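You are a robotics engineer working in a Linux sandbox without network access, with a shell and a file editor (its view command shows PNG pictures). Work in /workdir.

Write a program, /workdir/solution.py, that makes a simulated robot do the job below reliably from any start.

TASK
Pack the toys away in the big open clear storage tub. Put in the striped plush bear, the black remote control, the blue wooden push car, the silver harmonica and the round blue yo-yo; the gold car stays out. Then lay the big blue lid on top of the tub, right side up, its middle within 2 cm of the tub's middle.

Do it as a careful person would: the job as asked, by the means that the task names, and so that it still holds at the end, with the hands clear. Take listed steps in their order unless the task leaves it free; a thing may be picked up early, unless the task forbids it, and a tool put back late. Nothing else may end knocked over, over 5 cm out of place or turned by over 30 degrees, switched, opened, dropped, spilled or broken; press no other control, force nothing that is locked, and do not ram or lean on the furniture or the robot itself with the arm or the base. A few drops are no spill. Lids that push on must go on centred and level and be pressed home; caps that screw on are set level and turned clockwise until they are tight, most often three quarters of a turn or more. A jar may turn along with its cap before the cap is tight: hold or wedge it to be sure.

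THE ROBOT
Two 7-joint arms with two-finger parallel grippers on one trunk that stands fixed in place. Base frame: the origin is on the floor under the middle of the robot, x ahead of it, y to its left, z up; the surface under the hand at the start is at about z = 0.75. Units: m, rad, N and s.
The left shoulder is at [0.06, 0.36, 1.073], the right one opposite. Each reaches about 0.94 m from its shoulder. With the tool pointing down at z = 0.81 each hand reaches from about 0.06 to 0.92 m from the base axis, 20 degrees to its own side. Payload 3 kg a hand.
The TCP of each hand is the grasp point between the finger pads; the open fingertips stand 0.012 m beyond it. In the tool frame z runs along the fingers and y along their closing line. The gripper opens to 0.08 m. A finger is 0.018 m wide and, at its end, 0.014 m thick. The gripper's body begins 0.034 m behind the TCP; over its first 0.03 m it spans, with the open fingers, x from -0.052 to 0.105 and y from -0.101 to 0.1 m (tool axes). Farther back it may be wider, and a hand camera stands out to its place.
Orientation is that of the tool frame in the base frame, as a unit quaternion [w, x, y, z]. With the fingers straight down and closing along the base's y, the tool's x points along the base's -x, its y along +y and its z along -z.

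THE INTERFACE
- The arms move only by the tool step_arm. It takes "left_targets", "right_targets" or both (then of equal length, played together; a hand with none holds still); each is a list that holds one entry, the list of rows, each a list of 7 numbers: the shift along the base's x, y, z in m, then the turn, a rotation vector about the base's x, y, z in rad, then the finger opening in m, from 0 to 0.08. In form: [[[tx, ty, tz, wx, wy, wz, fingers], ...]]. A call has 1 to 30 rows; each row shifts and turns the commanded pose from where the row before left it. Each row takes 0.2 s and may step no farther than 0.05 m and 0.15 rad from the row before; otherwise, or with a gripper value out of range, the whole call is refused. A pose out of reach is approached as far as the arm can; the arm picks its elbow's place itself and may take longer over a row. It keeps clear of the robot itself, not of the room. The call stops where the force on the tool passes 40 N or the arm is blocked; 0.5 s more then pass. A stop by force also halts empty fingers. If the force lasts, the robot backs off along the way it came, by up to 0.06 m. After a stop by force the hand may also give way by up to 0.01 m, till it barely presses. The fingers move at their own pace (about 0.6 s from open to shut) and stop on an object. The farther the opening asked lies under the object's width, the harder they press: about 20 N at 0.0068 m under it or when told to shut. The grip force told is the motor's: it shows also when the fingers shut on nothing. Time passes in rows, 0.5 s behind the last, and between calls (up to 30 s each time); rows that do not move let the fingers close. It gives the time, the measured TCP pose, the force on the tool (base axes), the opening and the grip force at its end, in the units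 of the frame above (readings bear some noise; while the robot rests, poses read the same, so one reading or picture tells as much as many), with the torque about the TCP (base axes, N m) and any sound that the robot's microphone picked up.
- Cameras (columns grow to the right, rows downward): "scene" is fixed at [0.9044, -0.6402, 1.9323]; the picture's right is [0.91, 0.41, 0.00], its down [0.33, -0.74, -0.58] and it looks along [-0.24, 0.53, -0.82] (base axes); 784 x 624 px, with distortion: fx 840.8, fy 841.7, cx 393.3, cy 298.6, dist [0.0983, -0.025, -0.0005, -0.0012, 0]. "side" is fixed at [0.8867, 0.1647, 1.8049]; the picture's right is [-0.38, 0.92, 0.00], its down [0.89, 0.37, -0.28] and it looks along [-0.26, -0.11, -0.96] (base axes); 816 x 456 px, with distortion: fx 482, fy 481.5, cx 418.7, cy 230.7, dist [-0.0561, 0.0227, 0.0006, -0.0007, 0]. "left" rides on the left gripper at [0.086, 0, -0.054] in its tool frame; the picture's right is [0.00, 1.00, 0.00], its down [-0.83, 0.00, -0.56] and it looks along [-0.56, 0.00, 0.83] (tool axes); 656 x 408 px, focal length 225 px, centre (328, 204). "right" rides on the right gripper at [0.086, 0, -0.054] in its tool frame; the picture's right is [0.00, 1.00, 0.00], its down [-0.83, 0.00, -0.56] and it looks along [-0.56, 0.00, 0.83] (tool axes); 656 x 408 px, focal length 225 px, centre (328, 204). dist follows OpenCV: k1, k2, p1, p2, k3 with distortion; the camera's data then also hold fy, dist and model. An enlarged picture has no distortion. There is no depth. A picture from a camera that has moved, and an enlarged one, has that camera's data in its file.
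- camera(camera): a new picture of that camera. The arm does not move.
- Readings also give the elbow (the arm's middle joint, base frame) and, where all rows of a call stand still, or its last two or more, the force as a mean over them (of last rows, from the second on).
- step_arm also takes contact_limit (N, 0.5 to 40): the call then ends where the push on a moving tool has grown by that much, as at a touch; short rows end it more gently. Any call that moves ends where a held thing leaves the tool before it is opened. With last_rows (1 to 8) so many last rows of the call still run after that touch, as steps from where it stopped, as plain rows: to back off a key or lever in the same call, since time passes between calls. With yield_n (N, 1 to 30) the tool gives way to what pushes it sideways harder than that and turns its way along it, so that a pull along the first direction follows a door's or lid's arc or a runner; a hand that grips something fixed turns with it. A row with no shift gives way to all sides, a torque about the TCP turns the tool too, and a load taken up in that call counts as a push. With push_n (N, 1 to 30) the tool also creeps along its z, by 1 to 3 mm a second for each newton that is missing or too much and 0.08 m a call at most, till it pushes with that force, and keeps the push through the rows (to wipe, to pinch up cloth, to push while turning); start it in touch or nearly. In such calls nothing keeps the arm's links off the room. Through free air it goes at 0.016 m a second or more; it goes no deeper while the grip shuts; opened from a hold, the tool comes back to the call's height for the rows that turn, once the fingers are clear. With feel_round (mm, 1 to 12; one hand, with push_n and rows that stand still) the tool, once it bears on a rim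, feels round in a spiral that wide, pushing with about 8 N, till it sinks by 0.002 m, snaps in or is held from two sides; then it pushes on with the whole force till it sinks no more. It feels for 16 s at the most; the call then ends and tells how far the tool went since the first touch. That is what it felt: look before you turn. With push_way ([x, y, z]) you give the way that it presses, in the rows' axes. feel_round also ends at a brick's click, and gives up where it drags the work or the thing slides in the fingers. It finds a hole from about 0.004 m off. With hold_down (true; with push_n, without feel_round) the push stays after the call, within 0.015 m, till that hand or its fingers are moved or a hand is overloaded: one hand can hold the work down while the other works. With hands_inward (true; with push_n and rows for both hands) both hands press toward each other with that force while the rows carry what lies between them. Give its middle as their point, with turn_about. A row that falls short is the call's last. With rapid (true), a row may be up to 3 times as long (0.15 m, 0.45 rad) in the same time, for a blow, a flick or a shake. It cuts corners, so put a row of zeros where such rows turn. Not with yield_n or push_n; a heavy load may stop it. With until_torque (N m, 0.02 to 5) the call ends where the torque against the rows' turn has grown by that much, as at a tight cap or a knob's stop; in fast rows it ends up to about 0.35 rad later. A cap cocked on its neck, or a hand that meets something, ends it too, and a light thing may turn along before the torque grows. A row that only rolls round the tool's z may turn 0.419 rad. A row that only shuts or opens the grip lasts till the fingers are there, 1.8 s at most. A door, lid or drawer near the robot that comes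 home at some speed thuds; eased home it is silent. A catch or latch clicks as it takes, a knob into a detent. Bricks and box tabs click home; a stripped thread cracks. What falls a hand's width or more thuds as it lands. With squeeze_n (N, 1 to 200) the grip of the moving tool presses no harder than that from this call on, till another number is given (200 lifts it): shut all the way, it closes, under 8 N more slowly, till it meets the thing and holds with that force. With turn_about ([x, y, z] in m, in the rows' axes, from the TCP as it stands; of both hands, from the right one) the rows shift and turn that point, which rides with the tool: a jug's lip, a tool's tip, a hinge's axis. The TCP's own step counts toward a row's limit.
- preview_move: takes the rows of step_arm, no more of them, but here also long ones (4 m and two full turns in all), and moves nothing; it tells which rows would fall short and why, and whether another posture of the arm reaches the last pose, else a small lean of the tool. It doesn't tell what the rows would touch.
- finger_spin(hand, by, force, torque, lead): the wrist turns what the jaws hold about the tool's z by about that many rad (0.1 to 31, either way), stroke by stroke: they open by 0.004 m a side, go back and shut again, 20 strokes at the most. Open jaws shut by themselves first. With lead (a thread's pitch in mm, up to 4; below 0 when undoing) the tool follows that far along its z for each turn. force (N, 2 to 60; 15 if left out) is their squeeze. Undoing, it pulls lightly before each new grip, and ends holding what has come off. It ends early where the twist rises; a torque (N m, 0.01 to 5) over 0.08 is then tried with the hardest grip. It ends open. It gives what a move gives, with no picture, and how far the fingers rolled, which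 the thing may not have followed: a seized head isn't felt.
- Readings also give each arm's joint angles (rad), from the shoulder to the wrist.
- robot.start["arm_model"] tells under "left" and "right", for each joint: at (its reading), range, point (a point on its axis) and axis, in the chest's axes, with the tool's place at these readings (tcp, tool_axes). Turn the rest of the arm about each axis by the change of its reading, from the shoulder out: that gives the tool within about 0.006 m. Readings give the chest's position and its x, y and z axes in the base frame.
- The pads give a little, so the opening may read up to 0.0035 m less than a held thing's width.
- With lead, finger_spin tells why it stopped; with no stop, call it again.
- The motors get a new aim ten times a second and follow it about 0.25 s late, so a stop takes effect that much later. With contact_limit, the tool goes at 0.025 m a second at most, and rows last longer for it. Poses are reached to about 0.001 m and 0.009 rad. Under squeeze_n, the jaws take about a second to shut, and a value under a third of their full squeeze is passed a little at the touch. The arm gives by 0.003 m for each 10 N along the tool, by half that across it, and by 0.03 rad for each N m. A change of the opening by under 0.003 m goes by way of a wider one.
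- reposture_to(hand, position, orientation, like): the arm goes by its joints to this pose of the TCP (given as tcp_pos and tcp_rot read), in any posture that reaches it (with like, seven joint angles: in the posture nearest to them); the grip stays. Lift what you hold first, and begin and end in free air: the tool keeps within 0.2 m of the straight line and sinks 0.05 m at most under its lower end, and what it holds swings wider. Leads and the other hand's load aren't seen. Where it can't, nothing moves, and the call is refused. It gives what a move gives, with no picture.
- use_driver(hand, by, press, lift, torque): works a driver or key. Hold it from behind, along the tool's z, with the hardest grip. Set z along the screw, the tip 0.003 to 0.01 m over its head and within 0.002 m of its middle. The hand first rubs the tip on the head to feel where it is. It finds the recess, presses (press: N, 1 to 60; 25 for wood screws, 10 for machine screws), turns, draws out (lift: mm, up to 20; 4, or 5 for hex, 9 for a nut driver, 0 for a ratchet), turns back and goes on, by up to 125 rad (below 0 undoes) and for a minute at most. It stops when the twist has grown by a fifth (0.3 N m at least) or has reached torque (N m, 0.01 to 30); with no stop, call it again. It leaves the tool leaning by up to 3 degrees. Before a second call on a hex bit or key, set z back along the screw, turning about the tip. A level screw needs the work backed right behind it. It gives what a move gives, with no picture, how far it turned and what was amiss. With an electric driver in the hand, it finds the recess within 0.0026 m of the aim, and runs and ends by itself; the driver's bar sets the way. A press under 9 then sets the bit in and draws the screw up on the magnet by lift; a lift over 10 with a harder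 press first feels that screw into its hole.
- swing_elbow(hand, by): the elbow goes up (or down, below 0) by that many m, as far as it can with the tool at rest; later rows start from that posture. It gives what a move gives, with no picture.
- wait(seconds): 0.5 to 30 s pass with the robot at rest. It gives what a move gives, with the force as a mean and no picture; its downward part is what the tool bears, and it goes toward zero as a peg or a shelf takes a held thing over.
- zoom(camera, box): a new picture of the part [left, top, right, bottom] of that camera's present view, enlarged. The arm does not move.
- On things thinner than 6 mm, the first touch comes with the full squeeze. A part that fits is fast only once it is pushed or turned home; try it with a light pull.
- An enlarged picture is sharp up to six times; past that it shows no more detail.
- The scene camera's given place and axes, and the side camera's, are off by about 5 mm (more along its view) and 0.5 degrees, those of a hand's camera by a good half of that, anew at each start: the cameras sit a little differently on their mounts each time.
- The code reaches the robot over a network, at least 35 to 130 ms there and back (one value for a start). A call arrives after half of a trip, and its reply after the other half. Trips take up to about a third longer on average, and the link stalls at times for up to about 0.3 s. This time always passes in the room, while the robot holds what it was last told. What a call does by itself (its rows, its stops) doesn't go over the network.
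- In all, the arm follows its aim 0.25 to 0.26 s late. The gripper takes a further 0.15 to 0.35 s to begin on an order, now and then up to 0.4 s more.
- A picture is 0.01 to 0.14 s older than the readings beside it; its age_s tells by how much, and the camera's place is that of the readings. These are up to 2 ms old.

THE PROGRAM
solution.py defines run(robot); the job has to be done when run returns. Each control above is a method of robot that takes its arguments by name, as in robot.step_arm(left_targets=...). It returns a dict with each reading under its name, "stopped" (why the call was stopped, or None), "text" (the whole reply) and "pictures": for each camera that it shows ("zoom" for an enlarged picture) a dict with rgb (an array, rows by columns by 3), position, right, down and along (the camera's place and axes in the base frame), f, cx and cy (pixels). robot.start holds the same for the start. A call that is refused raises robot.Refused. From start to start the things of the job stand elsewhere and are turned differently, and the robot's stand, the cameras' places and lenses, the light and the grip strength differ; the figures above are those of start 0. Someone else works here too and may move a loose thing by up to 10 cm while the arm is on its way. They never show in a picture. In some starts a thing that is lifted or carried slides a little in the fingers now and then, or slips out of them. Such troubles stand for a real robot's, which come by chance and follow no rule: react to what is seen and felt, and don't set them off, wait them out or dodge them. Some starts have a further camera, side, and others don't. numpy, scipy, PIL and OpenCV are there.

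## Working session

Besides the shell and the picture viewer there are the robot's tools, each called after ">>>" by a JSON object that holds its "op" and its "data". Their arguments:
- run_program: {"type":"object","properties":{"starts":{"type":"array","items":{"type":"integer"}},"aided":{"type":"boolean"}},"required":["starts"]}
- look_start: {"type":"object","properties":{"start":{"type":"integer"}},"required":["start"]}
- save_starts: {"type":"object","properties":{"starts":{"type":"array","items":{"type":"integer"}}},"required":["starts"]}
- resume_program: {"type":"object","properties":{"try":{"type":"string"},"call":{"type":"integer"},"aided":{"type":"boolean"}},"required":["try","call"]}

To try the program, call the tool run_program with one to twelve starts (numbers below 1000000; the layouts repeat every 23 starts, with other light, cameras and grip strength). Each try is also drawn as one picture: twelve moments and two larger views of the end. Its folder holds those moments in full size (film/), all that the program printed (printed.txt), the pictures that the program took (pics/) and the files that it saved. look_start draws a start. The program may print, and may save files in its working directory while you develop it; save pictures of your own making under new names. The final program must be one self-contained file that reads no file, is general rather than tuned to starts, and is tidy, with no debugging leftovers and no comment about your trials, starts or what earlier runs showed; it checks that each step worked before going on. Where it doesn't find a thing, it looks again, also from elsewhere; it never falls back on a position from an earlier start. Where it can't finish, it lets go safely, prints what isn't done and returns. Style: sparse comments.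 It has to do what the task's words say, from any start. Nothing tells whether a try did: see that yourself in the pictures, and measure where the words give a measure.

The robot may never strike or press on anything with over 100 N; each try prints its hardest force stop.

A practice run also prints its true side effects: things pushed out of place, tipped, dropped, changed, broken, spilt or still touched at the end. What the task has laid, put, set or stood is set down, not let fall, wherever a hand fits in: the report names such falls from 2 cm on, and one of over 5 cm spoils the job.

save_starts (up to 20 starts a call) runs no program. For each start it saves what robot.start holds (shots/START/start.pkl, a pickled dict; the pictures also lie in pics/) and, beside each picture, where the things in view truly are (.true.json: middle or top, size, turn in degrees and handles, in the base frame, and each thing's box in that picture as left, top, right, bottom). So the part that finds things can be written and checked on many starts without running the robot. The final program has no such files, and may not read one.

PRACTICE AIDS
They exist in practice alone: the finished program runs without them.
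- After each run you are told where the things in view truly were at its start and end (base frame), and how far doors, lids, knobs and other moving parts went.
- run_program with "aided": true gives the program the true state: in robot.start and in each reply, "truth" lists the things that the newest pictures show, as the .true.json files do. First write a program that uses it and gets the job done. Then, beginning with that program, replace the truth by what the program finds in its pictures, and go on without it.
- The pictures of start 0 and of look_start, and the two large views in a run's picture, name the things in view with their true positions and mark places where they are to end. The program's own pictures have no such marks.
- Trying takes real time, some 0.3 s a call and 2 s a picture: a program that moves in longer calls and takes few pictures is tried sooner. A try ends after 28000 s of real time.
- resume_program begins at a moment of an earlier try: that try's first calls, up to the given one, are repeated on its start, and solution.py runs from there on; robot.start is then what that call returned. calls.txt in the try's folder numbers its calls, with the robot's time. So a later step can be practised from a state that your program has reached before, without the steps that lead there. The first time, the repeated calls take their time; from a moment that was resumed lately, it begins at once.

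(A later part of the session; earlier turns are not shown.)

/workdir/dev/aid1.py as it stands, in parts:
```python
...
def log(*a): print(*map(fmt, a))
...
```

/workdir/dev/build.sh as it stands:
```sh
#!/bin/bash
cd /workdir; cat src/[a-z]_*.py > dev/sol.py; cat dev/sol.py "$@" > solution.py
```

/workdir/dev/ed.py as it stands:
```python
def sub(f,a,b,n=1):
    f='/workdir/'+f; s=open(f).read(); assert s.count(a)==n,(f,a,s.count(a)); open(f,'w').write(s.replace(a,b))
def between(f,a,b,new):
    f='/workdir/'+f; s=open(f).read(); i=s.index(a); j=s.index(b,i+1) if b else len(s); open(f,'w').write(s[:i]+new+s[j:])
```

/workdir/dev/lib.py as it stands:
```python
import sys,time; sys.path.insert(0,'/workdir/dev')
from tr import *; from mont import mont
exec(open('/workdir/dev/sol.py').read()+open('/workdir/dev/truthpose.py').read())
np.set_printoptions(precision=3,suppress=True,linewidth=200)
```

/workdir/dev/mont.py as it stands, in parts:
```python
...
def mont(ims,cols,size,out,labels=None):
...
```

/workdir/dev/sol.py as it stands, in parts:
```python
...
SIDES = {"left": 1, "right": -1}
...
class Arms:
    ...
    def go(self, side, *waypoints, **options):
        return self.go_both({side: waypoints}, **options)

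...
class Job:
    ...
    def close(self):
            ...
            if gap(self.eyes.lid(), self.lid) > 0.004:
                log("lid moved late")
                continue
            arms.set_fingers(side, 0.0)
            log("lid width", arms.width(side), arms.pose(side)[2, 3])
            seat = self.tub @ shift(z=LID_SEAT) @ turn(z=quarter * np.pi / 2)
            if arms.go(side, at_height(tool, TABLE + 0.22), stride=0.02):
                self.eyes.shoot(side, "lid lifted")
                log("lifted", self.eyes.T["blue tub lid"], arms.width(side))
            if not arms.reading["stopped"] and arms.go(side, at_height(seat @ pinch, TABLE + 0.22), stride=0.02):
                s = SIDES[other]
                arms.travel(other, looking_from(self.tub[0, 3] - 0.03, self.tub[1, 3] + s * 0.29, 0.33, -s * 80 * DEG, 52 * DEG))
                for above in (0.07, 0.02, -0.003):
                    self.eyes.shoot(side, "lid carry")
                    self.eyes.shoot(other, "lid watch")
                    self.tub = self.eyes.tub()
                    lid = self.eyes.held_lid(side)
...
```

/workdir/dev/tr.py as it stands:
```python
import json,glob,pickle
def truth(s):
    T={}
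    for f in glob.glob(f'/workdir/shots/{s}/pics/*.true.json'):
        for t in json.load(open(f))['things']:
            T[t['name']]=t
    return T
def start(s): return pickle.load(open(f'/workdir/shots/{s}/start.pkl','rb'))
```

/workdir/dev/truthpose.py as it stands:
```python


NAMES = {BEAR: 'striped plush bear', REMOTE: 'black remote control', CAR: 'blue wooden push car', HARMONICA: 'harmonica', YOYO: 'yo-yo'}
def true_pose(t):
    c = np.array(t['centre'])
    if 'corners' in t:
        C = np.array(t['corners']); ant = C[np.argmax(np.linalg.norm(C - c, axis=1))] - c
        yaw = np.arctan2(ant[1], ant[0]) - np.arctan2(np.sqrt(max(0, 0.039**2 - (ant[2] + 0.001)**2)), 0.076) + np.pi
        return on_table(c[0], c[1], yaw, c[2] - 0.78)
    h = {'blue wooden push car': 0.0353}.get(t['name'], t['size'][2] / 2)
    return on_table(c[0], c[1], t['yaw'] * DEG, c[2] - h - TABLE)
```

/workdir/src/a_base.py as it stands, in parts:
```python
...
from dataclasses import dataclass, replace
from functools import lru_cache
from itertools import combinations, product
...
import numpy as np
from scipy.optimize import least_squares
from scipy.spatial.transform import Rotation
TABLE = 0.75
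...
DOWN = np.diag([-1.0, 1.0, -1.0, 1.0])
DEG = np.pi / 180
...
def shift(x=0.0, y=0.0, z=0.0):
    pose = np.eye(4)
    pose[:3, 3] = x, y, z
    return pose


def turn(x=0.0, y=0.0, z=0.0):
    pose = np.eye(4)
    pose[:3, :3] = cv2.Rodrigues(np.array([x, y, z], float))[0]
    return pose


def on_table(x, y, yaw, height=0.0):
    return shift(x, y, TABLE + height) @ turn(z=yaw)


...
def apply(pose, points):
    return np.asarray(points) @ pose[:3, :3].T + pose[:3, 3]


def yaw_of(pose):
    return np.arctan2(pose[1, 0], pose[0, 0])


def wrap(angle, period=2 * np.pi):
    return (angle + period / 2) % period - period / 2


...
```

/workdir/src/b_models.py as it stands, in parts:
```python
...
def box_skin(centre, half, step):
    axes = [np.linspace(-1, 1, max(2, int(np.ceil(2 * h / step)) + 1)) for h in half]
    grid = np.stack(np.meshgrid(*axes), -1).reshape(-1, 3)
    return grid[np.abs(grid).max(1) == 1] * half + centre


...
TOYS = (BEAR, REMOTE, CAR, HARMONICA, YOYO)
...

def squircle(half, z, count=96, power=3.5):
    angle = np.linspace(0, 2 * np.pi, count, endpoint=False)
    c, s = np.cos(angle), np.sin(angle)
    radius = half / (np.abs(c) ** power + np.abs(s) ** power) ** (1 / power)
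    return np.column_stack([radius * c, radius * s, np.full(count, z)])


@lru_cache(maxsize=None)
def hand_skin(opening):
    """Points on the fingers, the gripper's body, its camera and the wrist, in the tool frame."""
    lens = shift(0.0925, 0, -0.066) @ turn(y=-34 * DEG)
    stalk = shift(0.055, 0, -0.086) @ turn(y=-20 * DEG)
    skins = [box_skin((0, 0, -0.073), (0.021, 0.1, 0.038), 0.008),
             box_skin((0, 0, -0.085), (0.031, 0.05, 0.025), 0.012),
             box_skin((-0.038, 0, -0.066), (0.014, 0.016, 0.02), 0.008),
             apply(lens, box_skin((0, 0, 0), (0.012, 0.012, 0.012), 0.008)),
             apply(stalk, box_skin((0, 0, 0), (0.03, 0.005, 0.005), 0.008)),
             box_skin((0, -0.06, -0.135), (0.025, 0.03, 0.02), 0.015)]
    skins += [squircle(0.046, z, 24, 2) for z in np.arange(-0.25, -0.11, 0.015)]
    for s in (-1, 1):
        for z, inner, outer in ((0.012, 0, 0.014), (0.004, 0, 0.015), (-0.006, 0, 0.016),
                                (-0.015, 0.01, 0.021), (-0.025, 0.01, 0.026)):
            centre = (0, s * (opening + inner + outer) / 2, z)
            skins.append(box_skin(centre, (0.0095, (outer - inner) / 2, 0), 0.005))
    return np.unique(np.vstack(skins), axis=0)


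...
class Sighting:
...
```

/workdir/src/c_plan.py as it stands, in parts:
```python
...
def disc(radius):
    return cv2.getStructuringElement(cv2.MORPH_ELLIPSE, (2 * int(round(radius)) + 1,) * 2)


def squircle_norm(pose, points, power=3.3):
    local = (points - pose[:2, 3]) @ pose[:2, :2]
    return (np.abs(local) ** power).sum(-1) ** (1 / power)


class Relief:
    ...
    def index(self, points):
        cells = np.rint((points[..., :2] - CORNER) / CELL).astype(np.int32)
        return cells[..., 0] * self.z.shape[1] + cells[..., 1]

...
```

```bash
cd /workdir; cat > /tmp/v3.py <<'E'
import sys; sys.path.insert(0,'/workdir/dev')
from lib import *
for r in sorted(glob.glob('runs/011*')):
    S=pickle.load(open(f'{r}/shots.pkl','rb'))
    for h in SIDES:
        print(r[-2:],h[0],' '.join('%.1f'%s['last'][h+'_joint angles'][2] for s in S[::2]))
S=pickle.load(open(f'runs/011_start49/shots.pkl','rb'))
for s in S[:20:1]: print(s['tag'][:14],s['last']['right_joint angles'],s['last']['right_tcp_pos'])
E
python3 /tmp/v3.py
```

```text
47 l 0.1 0.1 0.0 0.2 -0.2 -0.3 -0.3 -0.1 0.2 0.1 0.1 0.1 0.3 0.4 0.4 0.7 0.4 0.4 0.3 0.3 0.3 0.4
47 r 0.0 0.0 -0.0 -0.3 -0.3 -0.0 0.1 -0.3 -0.3 -0.0 -0.1 0.1 -0.5 -0.5 -0.5 -0.5 -0.4 -0.4 -0.2 -0.1 -0.1 -0.1
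48 l 0.0 -0.0 -0.1 0.5 -0.1 -0.3 -0.3 -0.3 -0.1 -0.1 -0.1 -0.1 -0.1 0.1 0.0 0.3 0.3 0.2 0.2 0.2 0.3
48 r 0.1 0.0 -0.0 -0.2 -0.2 -0.0 0.4 -0.0 -0.0 0.3 0.3 0.1 0.8 0.2 0.2 0.2 0.2 0.4 0.4 0.4 0.2
49 l 0.1 0.1 0.0 -0.2 -0.2 0.2 0.0 -0.2 -0.1 -0.5 -0.5 -0.5 -0.5 -0.5 -0.3 -0.2 -0.4 -0.3 -0.8 -0.4 -1.9 -0.8 -0.8 -1.2 -1.0 -1.0 -1.8
49 r 0.1 0.1 0.0 0.3 -0.4 -0.8 -0.8 -0.8 -0.8 -1.7 -1.8 -1.5 -1.8 -1.6 -1.0 -1.0 -1.0 -1.0 -1.0 -1.0 -1.0 -1.0 -1.0 -1.4 -1.4 -1.4 -1.0
53 l 0.1 0.1 0.0 -0.2 -0.2 -0.2 -0.2 -0.2 -0.2 -0.2 -0.2 -0.1 -0.1 0.3 0.2 -0.1 -0.1 0.2 -0.3 -0.2 -0.2 -0.5 -0.4 -0.5 -0.4
53 r 0.1 0.1 0.0 -0.0 0.4 0.2 0.2 0.1 0.1 0.1 0.0 -0.5 -0.5 -0.5 -0.5 -0.2 -0.7 -0.9 -0.9 -0.9 -0.9 -1.6 -1.6 -1.6 -0.9
56 l 0.1 0.1 0.0 0.3 0.4 0.2 0.2 0.2 0.2 0.4 0.5 0.7 0.4 0.7 0.3 0.3 0.1 1.1 2.2 2.1 1.8 2.0 2.1 1.2
56 r 0.1 0.1 0.0 -0.2 -0.2 0.0 0.4 -0.1 -0.1 -0.1 -0.1 -0.1 -0.1 -0.1 -0.1 -0.1 -0.1 -0.1 -0.1 -0.1 0.2 0.2 0.2 -0.1
58 l 0.2 0.2 0.1 0.4 -0.6 -2.5 -2.5 -0.6 -1.8 -0.4 -1.1 -0.5 -1.0 -0.7 -2.0 -1.2 -1.8 -1.7 -1.9 -2.1 -1.0
58 r -0.0 -0.0 -0.1 -0.3 -0.3 -0.1 -0.1 -0.4 -0.4 -0.4 -0.4 -0.4 -0.4 -0.4 -0.4 -0.4 -0.4 -0.1 -0.1 -0.1 -0.4
61 l 0.1 0.1 0.0 -0.2 -0.2 -0.2 -0.2 0.1 0.2 -0.1 0.1 -0.1 -0.1 -0.1 -0.1 -0.2 -0.7 -0.7 -0.7 -0.7 -1.2 -1.2 -1.2 -0.7
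61 r 0.1 0.1 0.0 0.3 0.1 0.3 0.2 -0.3 -0.3 -0.3 -0.3 -0.3 -0.3 -0.3 -0.3 -0.3 0.0 -0.3 -0.6 -0.6 -0.4 -0.4 -0.4 -0.4
64 l 0.1 0.1 -0.0 0.3 0.1 -0.5 -0.5 -0.5 -0.5 -0.3 -0.4 -0.4 -0.5 -0.3 -0.4 -2.0 -2.3 -1.2 -0.9 -0.9 -1.1 -1.1 -1.1 -0.9
64 r 0.1 0.1 0.0 -0.2 -0.2 -0.1 -0.0 -0.0 0.3 0.0 0.0 0.0 0.0 0.0 0.0 0.0 0.0 0.0 0.3 0.4 0.4 0.5 0.4 0.5
survey [0.155, -0.117, 0.091, 2.278, 0.106, 1.358, 0.197] [0.4591, -0.2403, 1.0264]
survey [0.155, -0.117, 0.091, 2.278, 0.106, 1.358, 0.197] [0.4591, -0.2403, 1.0264]
survey [0.117, 0.12, 0.054, 2.138, -0.164, 0.951, -1.033] [0.5986, -0.2859, 0.9853]
survey [0.117, 0.12, 0.054, 2.138, -0.164, 0.951, -1.033] [0.5986, -0.2859, 0.9853]
survey [0.251, 0.422, 0.0, 1.63, 0.007, 1.124, 0.164] [0.7032, -0.1939, 1.0127]
survey [0.251, 0.422, 0.0, 1.63, 0.007, 1.124, 0.164] [0.7032, -0.1939, 1.0127]
hover plush be [-0.065, 0.585, 0.278, 1.749, -0.204, 0.836, -1.979] [0.7138, -0.24, 0.8883]
down plush bea [-0.035, 0.768, 0.237, 1.724, -0.262, 0.677, -1.943] [0.7136, -0.2391, 0.7888]
carry plush be [1.141, 0.855, -0.36, 1.456, 0.33, 0.264, 1.597] [0.6109, 0.2517, 0.9261]
inspect [1.045, 0.869, -0.363, 0.845, 0.278, 1.466, 1.686] [0.5565, 0.2285, 1.0494]
hover remote c [0.684, -0.833, -0.843, 2.545, -0.611, 1.29, 0.234] [0.4196, -0.4684, 1.0764]
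down remote co [0.684, -0.833, -0.843, 2.545, -0.611, 1.29, 0.234] [0.4196, -0.4684, 1.0764]
carry remote c [0.684, -0.833, -0.843, 2.545, -0.609, 1.29, 0.232] [0.4196, -0.4683, 1.0764]
inspect [0.682, -0.831, -0.841, 2.545, -0.609, 1.29, 0.232] [0.4196, -0.4684, 1.0764]
hover push car [0.682, -0.831, -0.841, 2.545, -0.609, 1.29, 0.232] [0.4196, -0.4684, 1.0764]
down push car [0.682, -0.831, -0.841, 2.545, -0.609, 1.288, 0.232] [0.4196, -0.4684, 1.0765]
carry push car [0.682, -0.831, -0.841, 2.545, -0.609, 1.288, 0.232] [0.4196, -0.4683, 1.0764]
inspect [0.681, -0.829, -0.84, 2.545, -0.607, 1.288, 0.23] [0.4196, -0.4684, 1.0764]
hover harmonic [2.857, -1.557, -1.728, 0.908, -1.159, 1.162, -0.827] [0.8371, -0.0944, 0.8637]
down harmonica [2.855, -1.723, -1.543, 0.892, -1.41, 1.201, -0.815] [0.8358, -0.0961, 0.8237]
```

```bash
cd /workdir
cat > dev/data.py <<'E'
from lib import *
def shots(r):
    S=pickle.load(open(f'/workdir/runs/{r}/shots.pkl','rb'))
    for s in S: s['pic']['rgb']=cv2.imdecode(s['pic']['rgb'],1)
    return S
def runs(*pats): return sorted(p.split('/')[-2] for pat in pats for p in glob.glob(f'/workdir/runs/{pat}*/shots.pkl'))
E
cat > /tmp/v1.py <<'E'
import sys; sys.path.insert(0,'/workdir/dev')
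from data import *
ims=[];lab=[]
for r in runs('011'):
    S=shots(r); a=[s for s in S if s['tag']=='inspect'][-2]; b=[s for s in S if s['tag']=='hover harmonica'][0]
    ims+=[a['pic']['rgb'][:260,180:480],b['pic']['rgb'][:260,180:480],S[5]['pic']['rgb'][:260,180:480]]; lab+=[r[-2:]]*3
mont(ims,6,(300,260),'v/a.png',lab)
E
python3 /tmp/v1.py
```

```text
(no output)
```

View /workdir/v/a.png

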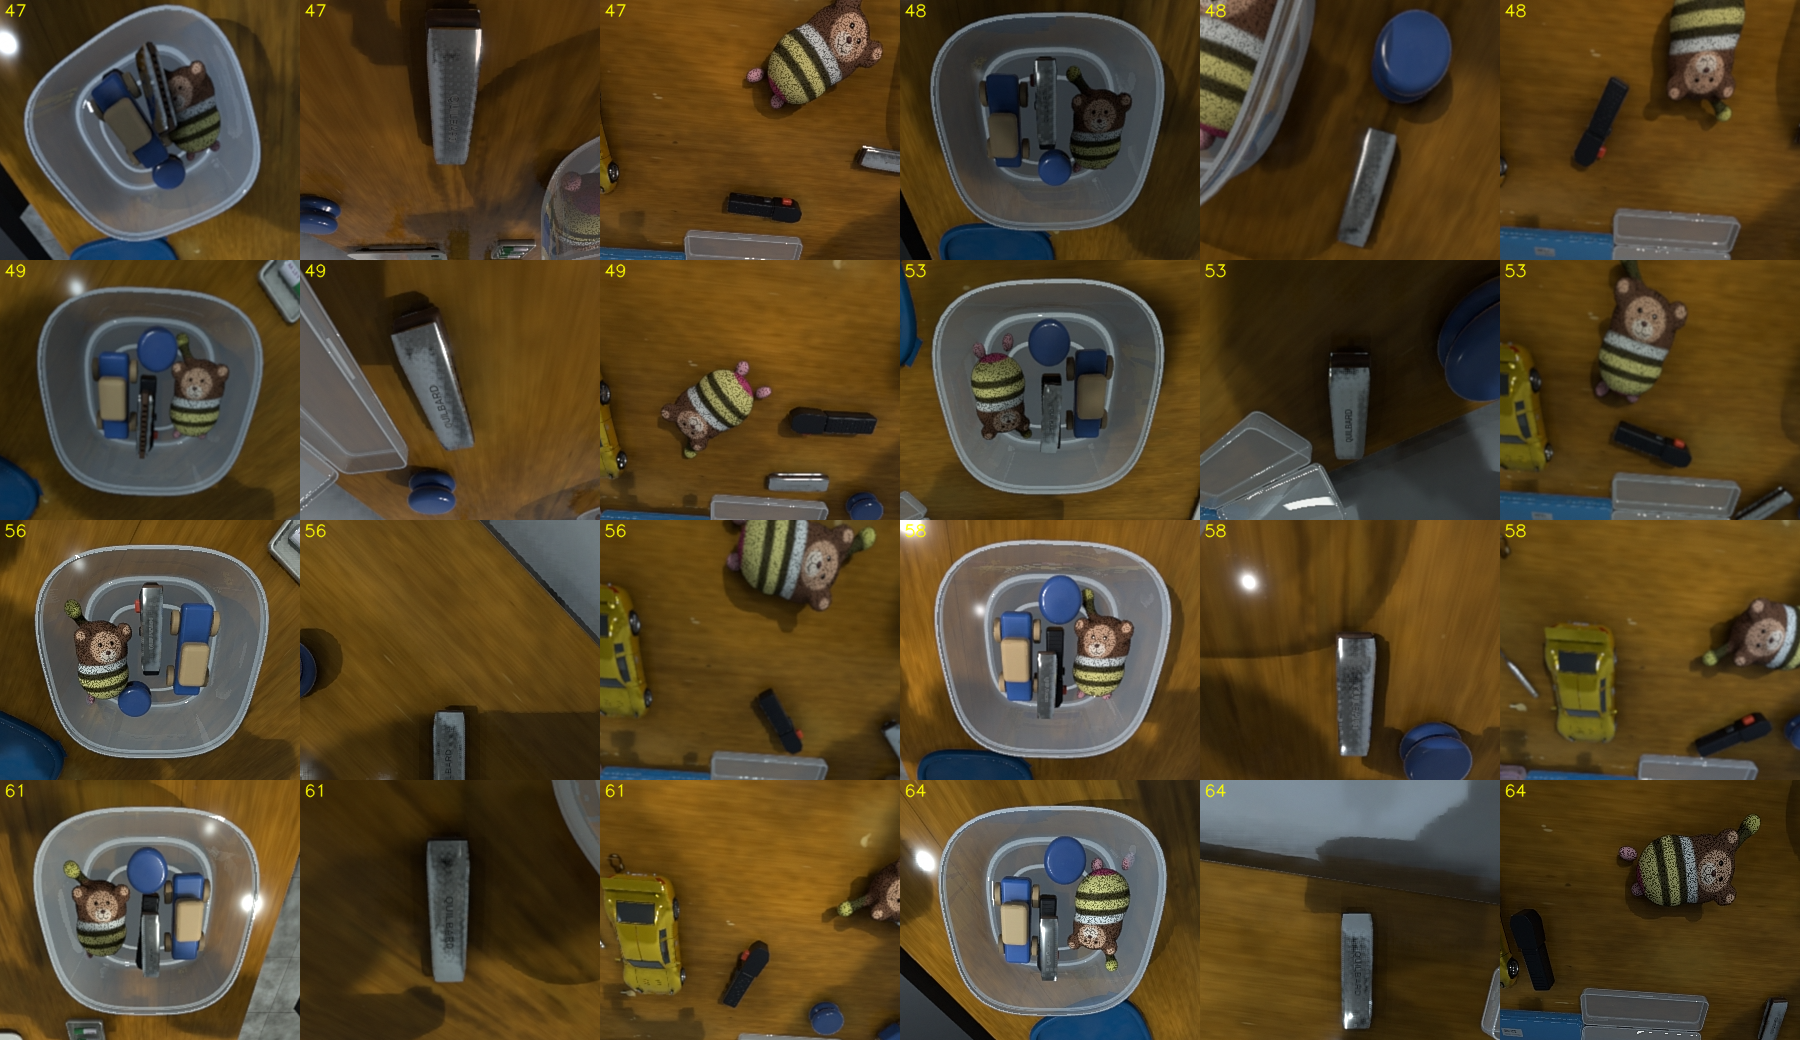

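```bash
cd /workdir; cat > src/d_see.py <<'E'


# ---------------------------------------------------------------- cameras

LENS = np.array([0.086, 0.0, -0.054])
LENS_TILT = 34.2 * DEG


def looking_from(x, y, height, heading, slant):
    """The tool pose that puts its camera at this place, slanted from the vertical toward the heading."""
    attitude = turn(z=heading) @ turn(y=LENS_TILT - slant) @ DOWN
    return shift(x, y, TABLE + height) @ attitude @ shift(*-LENS)


def blur(image, sigma):
    return cv2.GaussianBlur(image.astype(np.float32), (0, 0), sigma)


def fill_hull(canvas, pixels, value):
    hull = cv2.convexHull(np.rint(np.clip(pixels, -4000, 4000) * 16).astype(np.int32))
    cv2.fillConvexPoly(canvas, hull, value, cv2.LINE_8, 4)


class View:
    """A picture from a hand's camera; mount is how that camera sits off its given place."""

    def __init__(self, picture, opening, mount):
        self.rgb, self.opening, self.f = picture["rgb"], opening, picture["f"]
        self.centre = np.array([picture["cx"], picture["cy"]]) - 0.5
        self.given = shift(*picture["position"])
        self.given[:3, :3] = np.column_stack([picture[axis] for axis in ("right", "down", "along")])
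        self.remount(mount)

    def remount(self, mount):
        self.pose = self.given @ mount
        self.inverse = np.linalg.inv(self.pose)
        tool = self.given @ np.linalg.inv(shift(*LENS) @ turn(y=-LENS_TILT) @ turn(z=np.pi / 2))
        self.clear = np.ones(self.rgb.shape[:2], np.float32)
        self.clear[368:] = 0
        for s in (-1, 1):
            slices = [box_skin((0, s * (self.opening + inner + outer) / 2, z), (0.011, (outer - inner) / 2 + 0.001, 0), 1)
                      for z, inner, outer in FINGER + ((-0.04, 0.008, 0.028),)]
            for pair in zip(slices, slices[1:]):
                fill_hull(self.clear, self.project(apply(tool, np.vstack(pair))), 0)

    def depth(self, points):
        return np.maximum(points @ self.inverse[2, :3] + self.inverse[2, 3], 0.005)

    def project(self, points, inverse=None):
        local = apply(self.inverse if inverse is None else inverse, points)
        return self.f * local[..., :2] / np.maximum(local[..., 2:], 0.005) + self.centre

    @cached_property
    def paleness(self):
        return np.log(blur(self.rgb.min(2), 0.6) + 25)


def sample(image, pixels):
    return cv2.remap(image, np.clip(pixels, -9, 9999).astype(np.float32), None, cv2.INTER_LINEAR)


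# ---------------------------------------------------------------- finding the tub

STEP = 0.004
PLAN = np.stack(np.meshgrid(np.arange(0.14, 1.1, STEP), np.arange(-0.8, 0.8, STEP), indexing="ij"), -1)
TUB_RINGS = ((0.1185, 0.107, 3.5), (0.094, 0.004, 3.5), (0.063, 0.004, 3.5))


def from_above(view, height):
    """For each cell of the plan, at this height, its pixel in the view."""
    return view.project(np.dstack([PLAN, np.full(PLAN.shape[:2], TABLE + height)]))


def stamp(outlines, yaw, reach, filled):
    """Outlines drawn at the plan's scale, as a filter kernel."""
    half = int(reach / STEP) + 1
    kernel = np.zeros((2 * half + 1,) * 2, np.uint8)
    for outline in outlines:
        cells = apply(turn(z=yaw), outline)[:, 1::-1] / STEP + half
        if filled:
            fill_hull(kernel, cells, 255)
        else:
            cv2.polylines(kernel, [np.rint(cells * 16).astype(np.int32)], True, 255, 1, cv2.LINE_AA, 4)
    return kernel.astype(np.float32) / 255


def spread(image, kernel):
    return cv2.filter2D(image, -1, kernel, borderType=cv2.BORDER_CONSTANT)


def guess_tub(views, near=None):
    """The place where pale lines best match the tub's rim and the rings on its floor."""
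    layers = []
    for half, height, power in TUB_RINGS:
        total = seen = 0
        for view in views:
            pixels = from_above(view, height)
            pale = sample(view.paleness, pixels)
            clear = cv2.erode(sample(view.clear, pixels), disc(4))
            total += np.clip((pale - blur(pale, 2)) / 0.06, -1, 1) * clear
            seen += clear
        layers.append((squircle(half, height, power=power), blur(total / (seen + 0.5), 0.6)))
    yaws = np.arange(0, 90, 6) * DEG
    votes = np.array([sum(spread(layer, stamp([ring], yaw, 0.15, False)) for ring, layer in layers) for yaw in yaws])
    if near is not None:
        votes *= np.linalg.norm(PLAN - near[:2, 3], axis=2) < 0.15
    k, i, j = np.unravel_index(votes.argmax(), votes.shape)
    return on_table(*PLAN[i, j], yaws[k])


def ring_marks(view, tub, reach):
    """Points of the tub's rings, where a pale line was found near each, and the lines' normals."""
    rings = np.array([squircle(half, height, 72, power) for half, height, power in TUB_RINGS])
    pixels = view.project(apply(tub, rings))
    normals = (np.roll(pixels, 1, 1) - np.roll(pixels, -1, 1)).reshape(-1, 2)[:, ::-1] * (1, -1)
    normals /= np.linalg.norm(normals, axis=1, keepdims=True) + 1e-9
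    points, pixels = rings.reshape(-1, 3), pixels.reshape(-1, 2)
    across = np.arange(-0.02, 0.0201, 0.0005)
    stride = normals * (view.f / view.depth(apply(tub, points)))[:, None]
    lines = pixels[:, None] + across[:, None] * stride[:, None]
    ridge = -gaussian_filter1d(sample(view.paleness, lines).astype(float), 4, order=2, truncate=6) * 16
    best = np.where(np.abs(across) <= reach, ridge * (1 - 0.5 * (across / reach) ** 2), -1).argmax(1)
    before, peak, after = (ridge[np.arange(len(best)), best + k] for k in (-1, 0, 1))
    visible = sample(view.clear, lines)[:, np.abs(across) < reach + 0.005].min(1) > 0.99
    found = visible & (peak > 0.02) & (np.abs(across[best]) < reach - 0.0006) & (2 * peak > before + after)
    offset = across[best] + 0.0005 * np.clip((after - before) / (2 * (2 * peak - before - after) + 1e-9), -2, 2)
    return points[found], (pixels + offset[:, None] * stride)[found], normals[found], visible.sum()


def fit_tub(views, tub, calibrate=False):
    """Refine the tub's pose, and with calibrate the mount of the one camera; also gives the share of lines found."""
    slack = np.array([0.01, 0.01, 0.1] + ([0.003] * 3 + [0.3 * DEG] * 3) * calibrate)
    state = np.zeros(len(slack))

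    def poses(state):
        x, y, yaw, *off = state * slack
        return shift(x, y) @ tub @ turn(z=yaw), shift(*off[:3]) @ turn(*off[3:])

    def errors(state):
        pose, mount = poses(state)
        misses = [((view.project(apply(pose, points), np.linalg.inv(view.given @ mount) if calibrate else None)
                    - pixels) * normals).sum(1) for view, (points, pixels, normals, _) in zip(views, marks)]
        return np.concatenate(misses + [0.3 * state] * 4)

    for reach in (0.01, 0.007, 0.004, 0.003):
        marks = [ring_marks(view, poses(state)[0], reach) for view in views]
        state = least_squares(errors, state, loss="cauchy", f_scale=200 * reach).x
        for view in views if calibrate else ():
            view.remount(poses(state)[1])
    return *poses(state), sum(len(mark[0]) for mark in marks) / (sum(mark[3] for mark in marks) + 20)
E
python3 - <<'E'
import sys; sys.path.insert(0,'/workdir/dev')
from ed import *
sub('src/a_base.py','from functools import lru_cache','from functools import cached_property, lru_cache')
sub('src/a_base.py','from scipy.optimize','from scipy.ndimage import gaussian_filter1d\nfrom scipy.optimize')
sub('src/b_models.py','''((0.012, 0, 0.014), (0.004, 0, 0.015), (-0.006, 0, 0.016),
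                                (-0.015, 0.01, 0.021), (-0.025, 0.01, 0.026)):''','FINGER:')
sub('src/b_models.py','''@lru_cache(maxsize=None)
def hand_skin''','''# Sections of a finger: tool z, and how far its two faces lie outside the pad.
FINGER = ((0.012, 0, 0.014), (0.004, 0, 0.015), (-0.006, 0, 0.016), (-0.015, 0.01, 0.021), (-0.025, 0.01, 0.026))


@lru_cache(maxsize=None)
def hand_skin''')
E
dev/build.sh; cat >> dev/data.py <<'E'
def ttub(s): t=s['truth']['clear storage tub']; return on_table(*t['centre'][:2],t['yaw']*DEG)
def mkview(s,mount=np.eye(4)): return View(s['pic'],s['last'][s['side']+'_width'],mount)
def perr(a,b,per=2*np.pi): return np.r_[(a[:3,3]-b[:3,3])*1000,wrap(yaw_of(a)-yaw_of(b),per)/DEG].round(1)
E
cat > /tmp/t3.py <<'E'
import sys; sys.path.insert(0,'/workdir/dev')
from data import *
for r in runs('011'):
    S=shots(r); V=[mkview(s) for s in S[:6]]
    t=time.time(); g=guess_tub(V); t1=time.time(); p,m,q=fit_tub(V,g)
    print(r,perr(g,ttub(S[0]),np.pi/2),perr(p,ttub(S[0]),np.pi/2),round(q,2),'%.2f %.2f'%(t1-t,time.time()-t1))
ims=[]
for s in (S[0],S[1],S[11],S[-5]):
    v=mkview(s); im=v.rgb.copy(); im[cv2.morphologyEx(v.clear,cv2.MORPH_GRADIENT,disc(1))>0]=(255,0,0); ims.append(im[200:])
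mont(ims,2,(656,208),'v/a.png')
E
python3 /tmp/t3.py
```

```text
011_start47 [0. 0. 0. 0.] [ 1.2 -1.9  0.  -0.9] 0.78 0.39 0.06
011_start48 [-2.  0.  0.  0.] [-3.   1.   0.  -0.6] 0.8 0.38 0.06
011_start49 [ 1.  2.  0. -2.] [-0.1  2.1  0.   0.7] 0.72 0.39 0.07
011_start53 [-2.  1.  0. -2.] [-0.8  1.9  0.  -0.6] 0.83 0.38 0.06
011_start56 [ 3. -4.  0.  2.] [ 3.3 -0.6  0.  -0.7] 0.59 0.40 0.06
011_start58 [-1.  2.  0. -2.] [1.3 3.  0.  0.2] 0.75 0.39 0.07
011_start61 [ 0. -2.  0.  0.] [ 1.  -0.9  0.  -0.3] 0.73 0.39 0.05
011_start64 [345. 347.   0.  30.] [342.4 346.6   0.   30. ] 0.2 0.39 0.06
```

View /workdir/v/a.png

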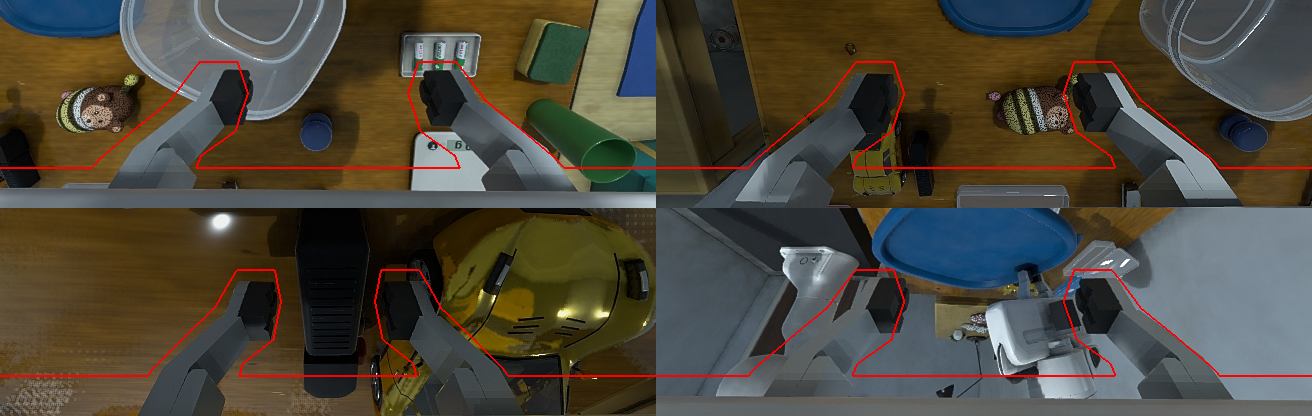

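```bash
cd /workdir; cat > /tmp/t4.py <<'E'
import sys; sys.path.insert(0,'/workdir/dev')
from data import *
import lib
from scipy.sparse import lil_matrix
obs=[];keys=[]
for r in runs('011','008'):
    S=shots(r)
    for s in S:
        if s['tag'] in('survey','inspect','carry harmonica','carry yo-yo') and s['truth']['blue tub lid']['centre'][2]<.8:
            k=(r,s['side'])
            if k not in keys: keys.append(k)
            v=mkview(s); v.paleness; obs.append([v,ttub(s),keys.index(k)])
print(len(obs))
R=np.array(lib.TUB_RINGS); M=np.zeros((len(keys),6)); D=np.zeros((len(obs),3))
mt=lambda m: shift(*m[:3]*.003)@turn(*m[3:]*.3*DEG)
tp=lambda t,d: shift(*d[:2]*.0004)@t@turn(z=d[2]*.3*DEG)
for reach in(.009,.005,.003):
    marks=[]
    for (v,t,k),d in zip(obs,D):
        v.remount(mt(M[k])); p,px,n,_=ring_marks(v,tp(t,d),reach)
        ring=np.where(p[:,2]>.05,0,np.where(np.hypot(p[:,0],p[:,1])>.085,1,2)); marks.append((ring,np.arctan2(p[:,1],p[:,0]),px,n))
    def err(x,raw=False):
        R=x[:9].reshape(3,3)*[.001,.001,.1]; M=x[9:9+6*len(keys)].reshape(-1,6); D=x[9+6*len(keys):].reshape(-1,3); out=[]
        for (v,t,k),d,(ring,a,px,n) in zip(obs,D,marks):
            h,z,pw=R[ring].T; rad=h/(abs(np.cos(a))**pw+abs(np.sin(a))**pw)**(1/pw)
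            out.append(((v.project(apply(tp(t,d),np.c_[rad*np.cos(a),rad*np.sin(a),z]),np.linalg.inv(v.given@mt(M[k])))-px)*n).sum(1))
        return out if raw else np.concatenate(out+[x[9:]*.5])
    x0=np.r_[(R/[.001,.001,.1]).ravel(),M.ravel(),D.ravel()]
    Sp=lil_matrix((len(err(x0)),len(x0))); i=0
    for j,((v,t,k),m) in enumerate(zip(obs,marks)):
        n=len(m[0]); Sp[i:i+n,:9]=1; Sp[i:i+n,9+6*k:15+6*k]=1; o=9+6*len(keys)+3*j; Sp[i:i+n,o:o+3]=1; i+=n
    for j in range(9,len(x0)): Sp[i+j-9,j]=1
    x=least_squares(err,x0,jac_sparsity=Sp,loss='soft_l1',f_scale=.5,max_nfev=25).x
    R=x[:9].reshape(3,3)*[.001,.001,.1]; M=x[9:9+6*len(keys)].reshape(-1,6); D=x[9+6*len(keys):].reshape(-1,3); lib.TUB_RINGS=R
    e=np.concatenate(err(x,True)); ring=np.concatenate([m[0] for m in marks]); a=np.concatenate([m[1] for m in marks])
    print(R*[1000,1000,1],[np.median(abs(e[ring==k])).round(2) for k in range(3)])
print(M.mean(0),M.std(0)); 
for k in range(3): print([np.median(e[(ring==k)&(abs(abs(wrap(a,np.pi/2))/DEG-b)<2)]).round(2).item() for b in range(0,46,5)])
pickle.dump({k:mt(m) for k,m in zip(keys,M)},open('dev/mounts.pkl','wb'))
E
python3 /tmp/t4.py
```

```text
137
[[120.22  107.159   3.067]
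 [ 95.032   1.239   3.078]
 [ 63.5     2.271   3.08 ]] [np.float64(0.19), np.float64(0.27), np.float64(0.2)]
[[120.185 107.255   3.077]
 [ 95.123   0.94    3.075]
 [ 63.579   2.021   3.074]] [np.float64(0.16), np.float64(0.23), np.float64(0.12)]
[[120.175 106.996   3.077]
 [ 95.113   0.597   3.077]
 [ 63.588   1.637   3.074]] [np.float64(0.15), np.float64(0.21), np.float64(0.1)]
[-0.156  0.099 -0.23   0.176 -0.113 -0.062] [0.682 0.576 1.041 0.551 0.764 0.632]
[0.03, 0.02, 0.01, 0.02, 0.01, 0.02, 0.0, -0.01, -0.02, -0.03]
[-0.01, -0.0, -0.01, -0.02, -0.02, -0.02, -0.02, -0.05, -0.02, -0.04]
[-0.0, 0.01, 0.01, 0.02, 0.02, 0.02, 0.0, 0.01, -0.02, 0.01]/tmp/t4.py:25: RuntimeWarning: divide by zero encountered in power
  h,z,pw=R[ring].T; rad=h/(abs(np.cos(a))**pw+abs(np.sin(a))**pw)**(1/pw)
/tmp/t4.py:25: RuntimeWarning: divide by zero encountered in divide
  h,z,pw=R[ring].T; rad=h/(abs(np.cos(a))**pw+abs(np.sin(a))**pw)**(1/pw)
/tmp/t4.py:26: RuntimeWarning: invalid value encountered in multiply
  out.append(((v.project(apply(tp(t,d),np.c_[rad*np.cos(a),rad*np.sin(a),z]),np.linalg.inv(v.given@mt(M[k])))-px)*n).sum(1))
<string>:49: RuntimeWarning: invalid value encountered in matmul
```

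```bash
cd /workdir; python3 - <<'E'
import sys; sys.path.insert(0,'/workdir/dev')
from ed import *
sub('src/d_see.py','TUB_RINGS = ((0.1185, 0.107, 3.5), (0.094, 0.004, 3.5), (0.063, 0.004, 3.5))','TUB_RINGS = np.array([squircle(half, z, 72) for half, z in ((0.1202, 0.1075), (0.0951, 0.0013), (0.0636, 0.0023))])')
sub('src/d_see.py','''    rings = np.array([squircle(half, height, 72, power) for half, height, power in TUB_RINGS])
    pixels = view.project(apply(tub, rings))''','''    pixels = view.project(apply(tub, TUB_RINGS))''')
sub('src/d_see.py','= rings.reshape','= TUB_RINGS.reshape')
between('src/d_see.py','def guess_tub','def ring_marks','''def peaks(votes, yaws, count, apart):
    """The poses on the table with the most votes, not too near each other."""
    best, which = votes.max(0), votes.argmax(0)
    for _ in range(count):
        i, j = np.unravel_index(best.argmax(), best.shape)
        if best[i, j] > 0:
            yield on_table(*PLAN[i, j], yaws[which[i, j]])
        cv2.circle(best, (int(j), int(i)), int(apart / STEP), 0, -1)


def guess_tub(views):
    """Places where pale lines match the tub's rim and the rings on its floor."""
    yaws = np.arange(0, 90, 9) * DEG
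    votes = 0
    for ring in TUB_RINGS:
        total = seen = 0
        for view in views:
            pixels = from_above(view, ring[0, 2])
            lines = np.minimum(cv2.morphologyEx(sample(view.paleness, pixels), cv2.MORPH_TOPHAT, disc(2)) / 0.15, 1)
            clear = cv2.erode(sample(view.clear, pixels), disc(4))
            total += (lines - blur(lines, 3)) * clear
            seen += clear
        layer = blur(total / (seen + 0.5), 0.6)
        votes += np.array([spread(layer, stamp([ring], yaw, 0.15, False)) for yaw in yaws])
    return peaks(votes, yaws, 3, 0.02)


''')
sub('src/b_models.py','count=96, power=3.5','count=96, power=3.08')
sub('src/c_plan.py','power=3.3','power=3.08')
E
dev/build.sh
cat >> dev/data.py <<'E'
MOUNTS=pickle.load(open('/workdir/dev/mounts.pkl','rb'))
def outline(im,v,th,k=1,col=(0,255,0)):
    for p in th.shape.parts:
        h=cv2.convexHull(np.rint(((v.project(apply(th.pose,p.skin))+.5)*k-.5)*16).astype(np.int32)); cv2.polylines(im,[h],True,col,1,cv2.LINE_AA,4)
def crop(v,things,size=400,gain=1.5,pad=1.25):
    P=v.project(apply(things[0].pose,things[0].shape.skin)); c=(P.min(0)+P.max(0))/2; k=size/(np.ptp(P,axis=0).max()*pad)
    k=min(k,5); im=cv2.resize((255*(v.rgb/255.)**(1/gain)).astype(np.uint8),None,fx=k,fy=k,interpolation=cv2.INTER_CUBIC)
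    for th,col in zip(things,[(0,255,0),(255,0,0),(0,255,255),(255,0,255),(255,255,0)]): outline(im,v,th,k,col)
    return cv2.getRectSubPix(im,(size,size),tuple(map(float,c*k)))
E
cat > /tmp/t5.py <<'E'
import sys; sys.path.insert(0,'/workdir/dev')
from data import *
ims=[]
for r in ('011_start48','011_start58','011_start64'):
    S=shots(r)
    for toy in TOYS:
        s=[s for s in S if s['tag']=='hover '+toy.name][0]; v=mkview(s,MOUNTS[r,s['side']])
        ims.append(crop(v,[Sighting(toy.shapes[0],true_pose(s['truth'][NAMES[toy]]))],360))
mont(ims,5,(360,360),'v/a.png')
E
python3 /tmp/t5.py
```

```text
(no output)
```

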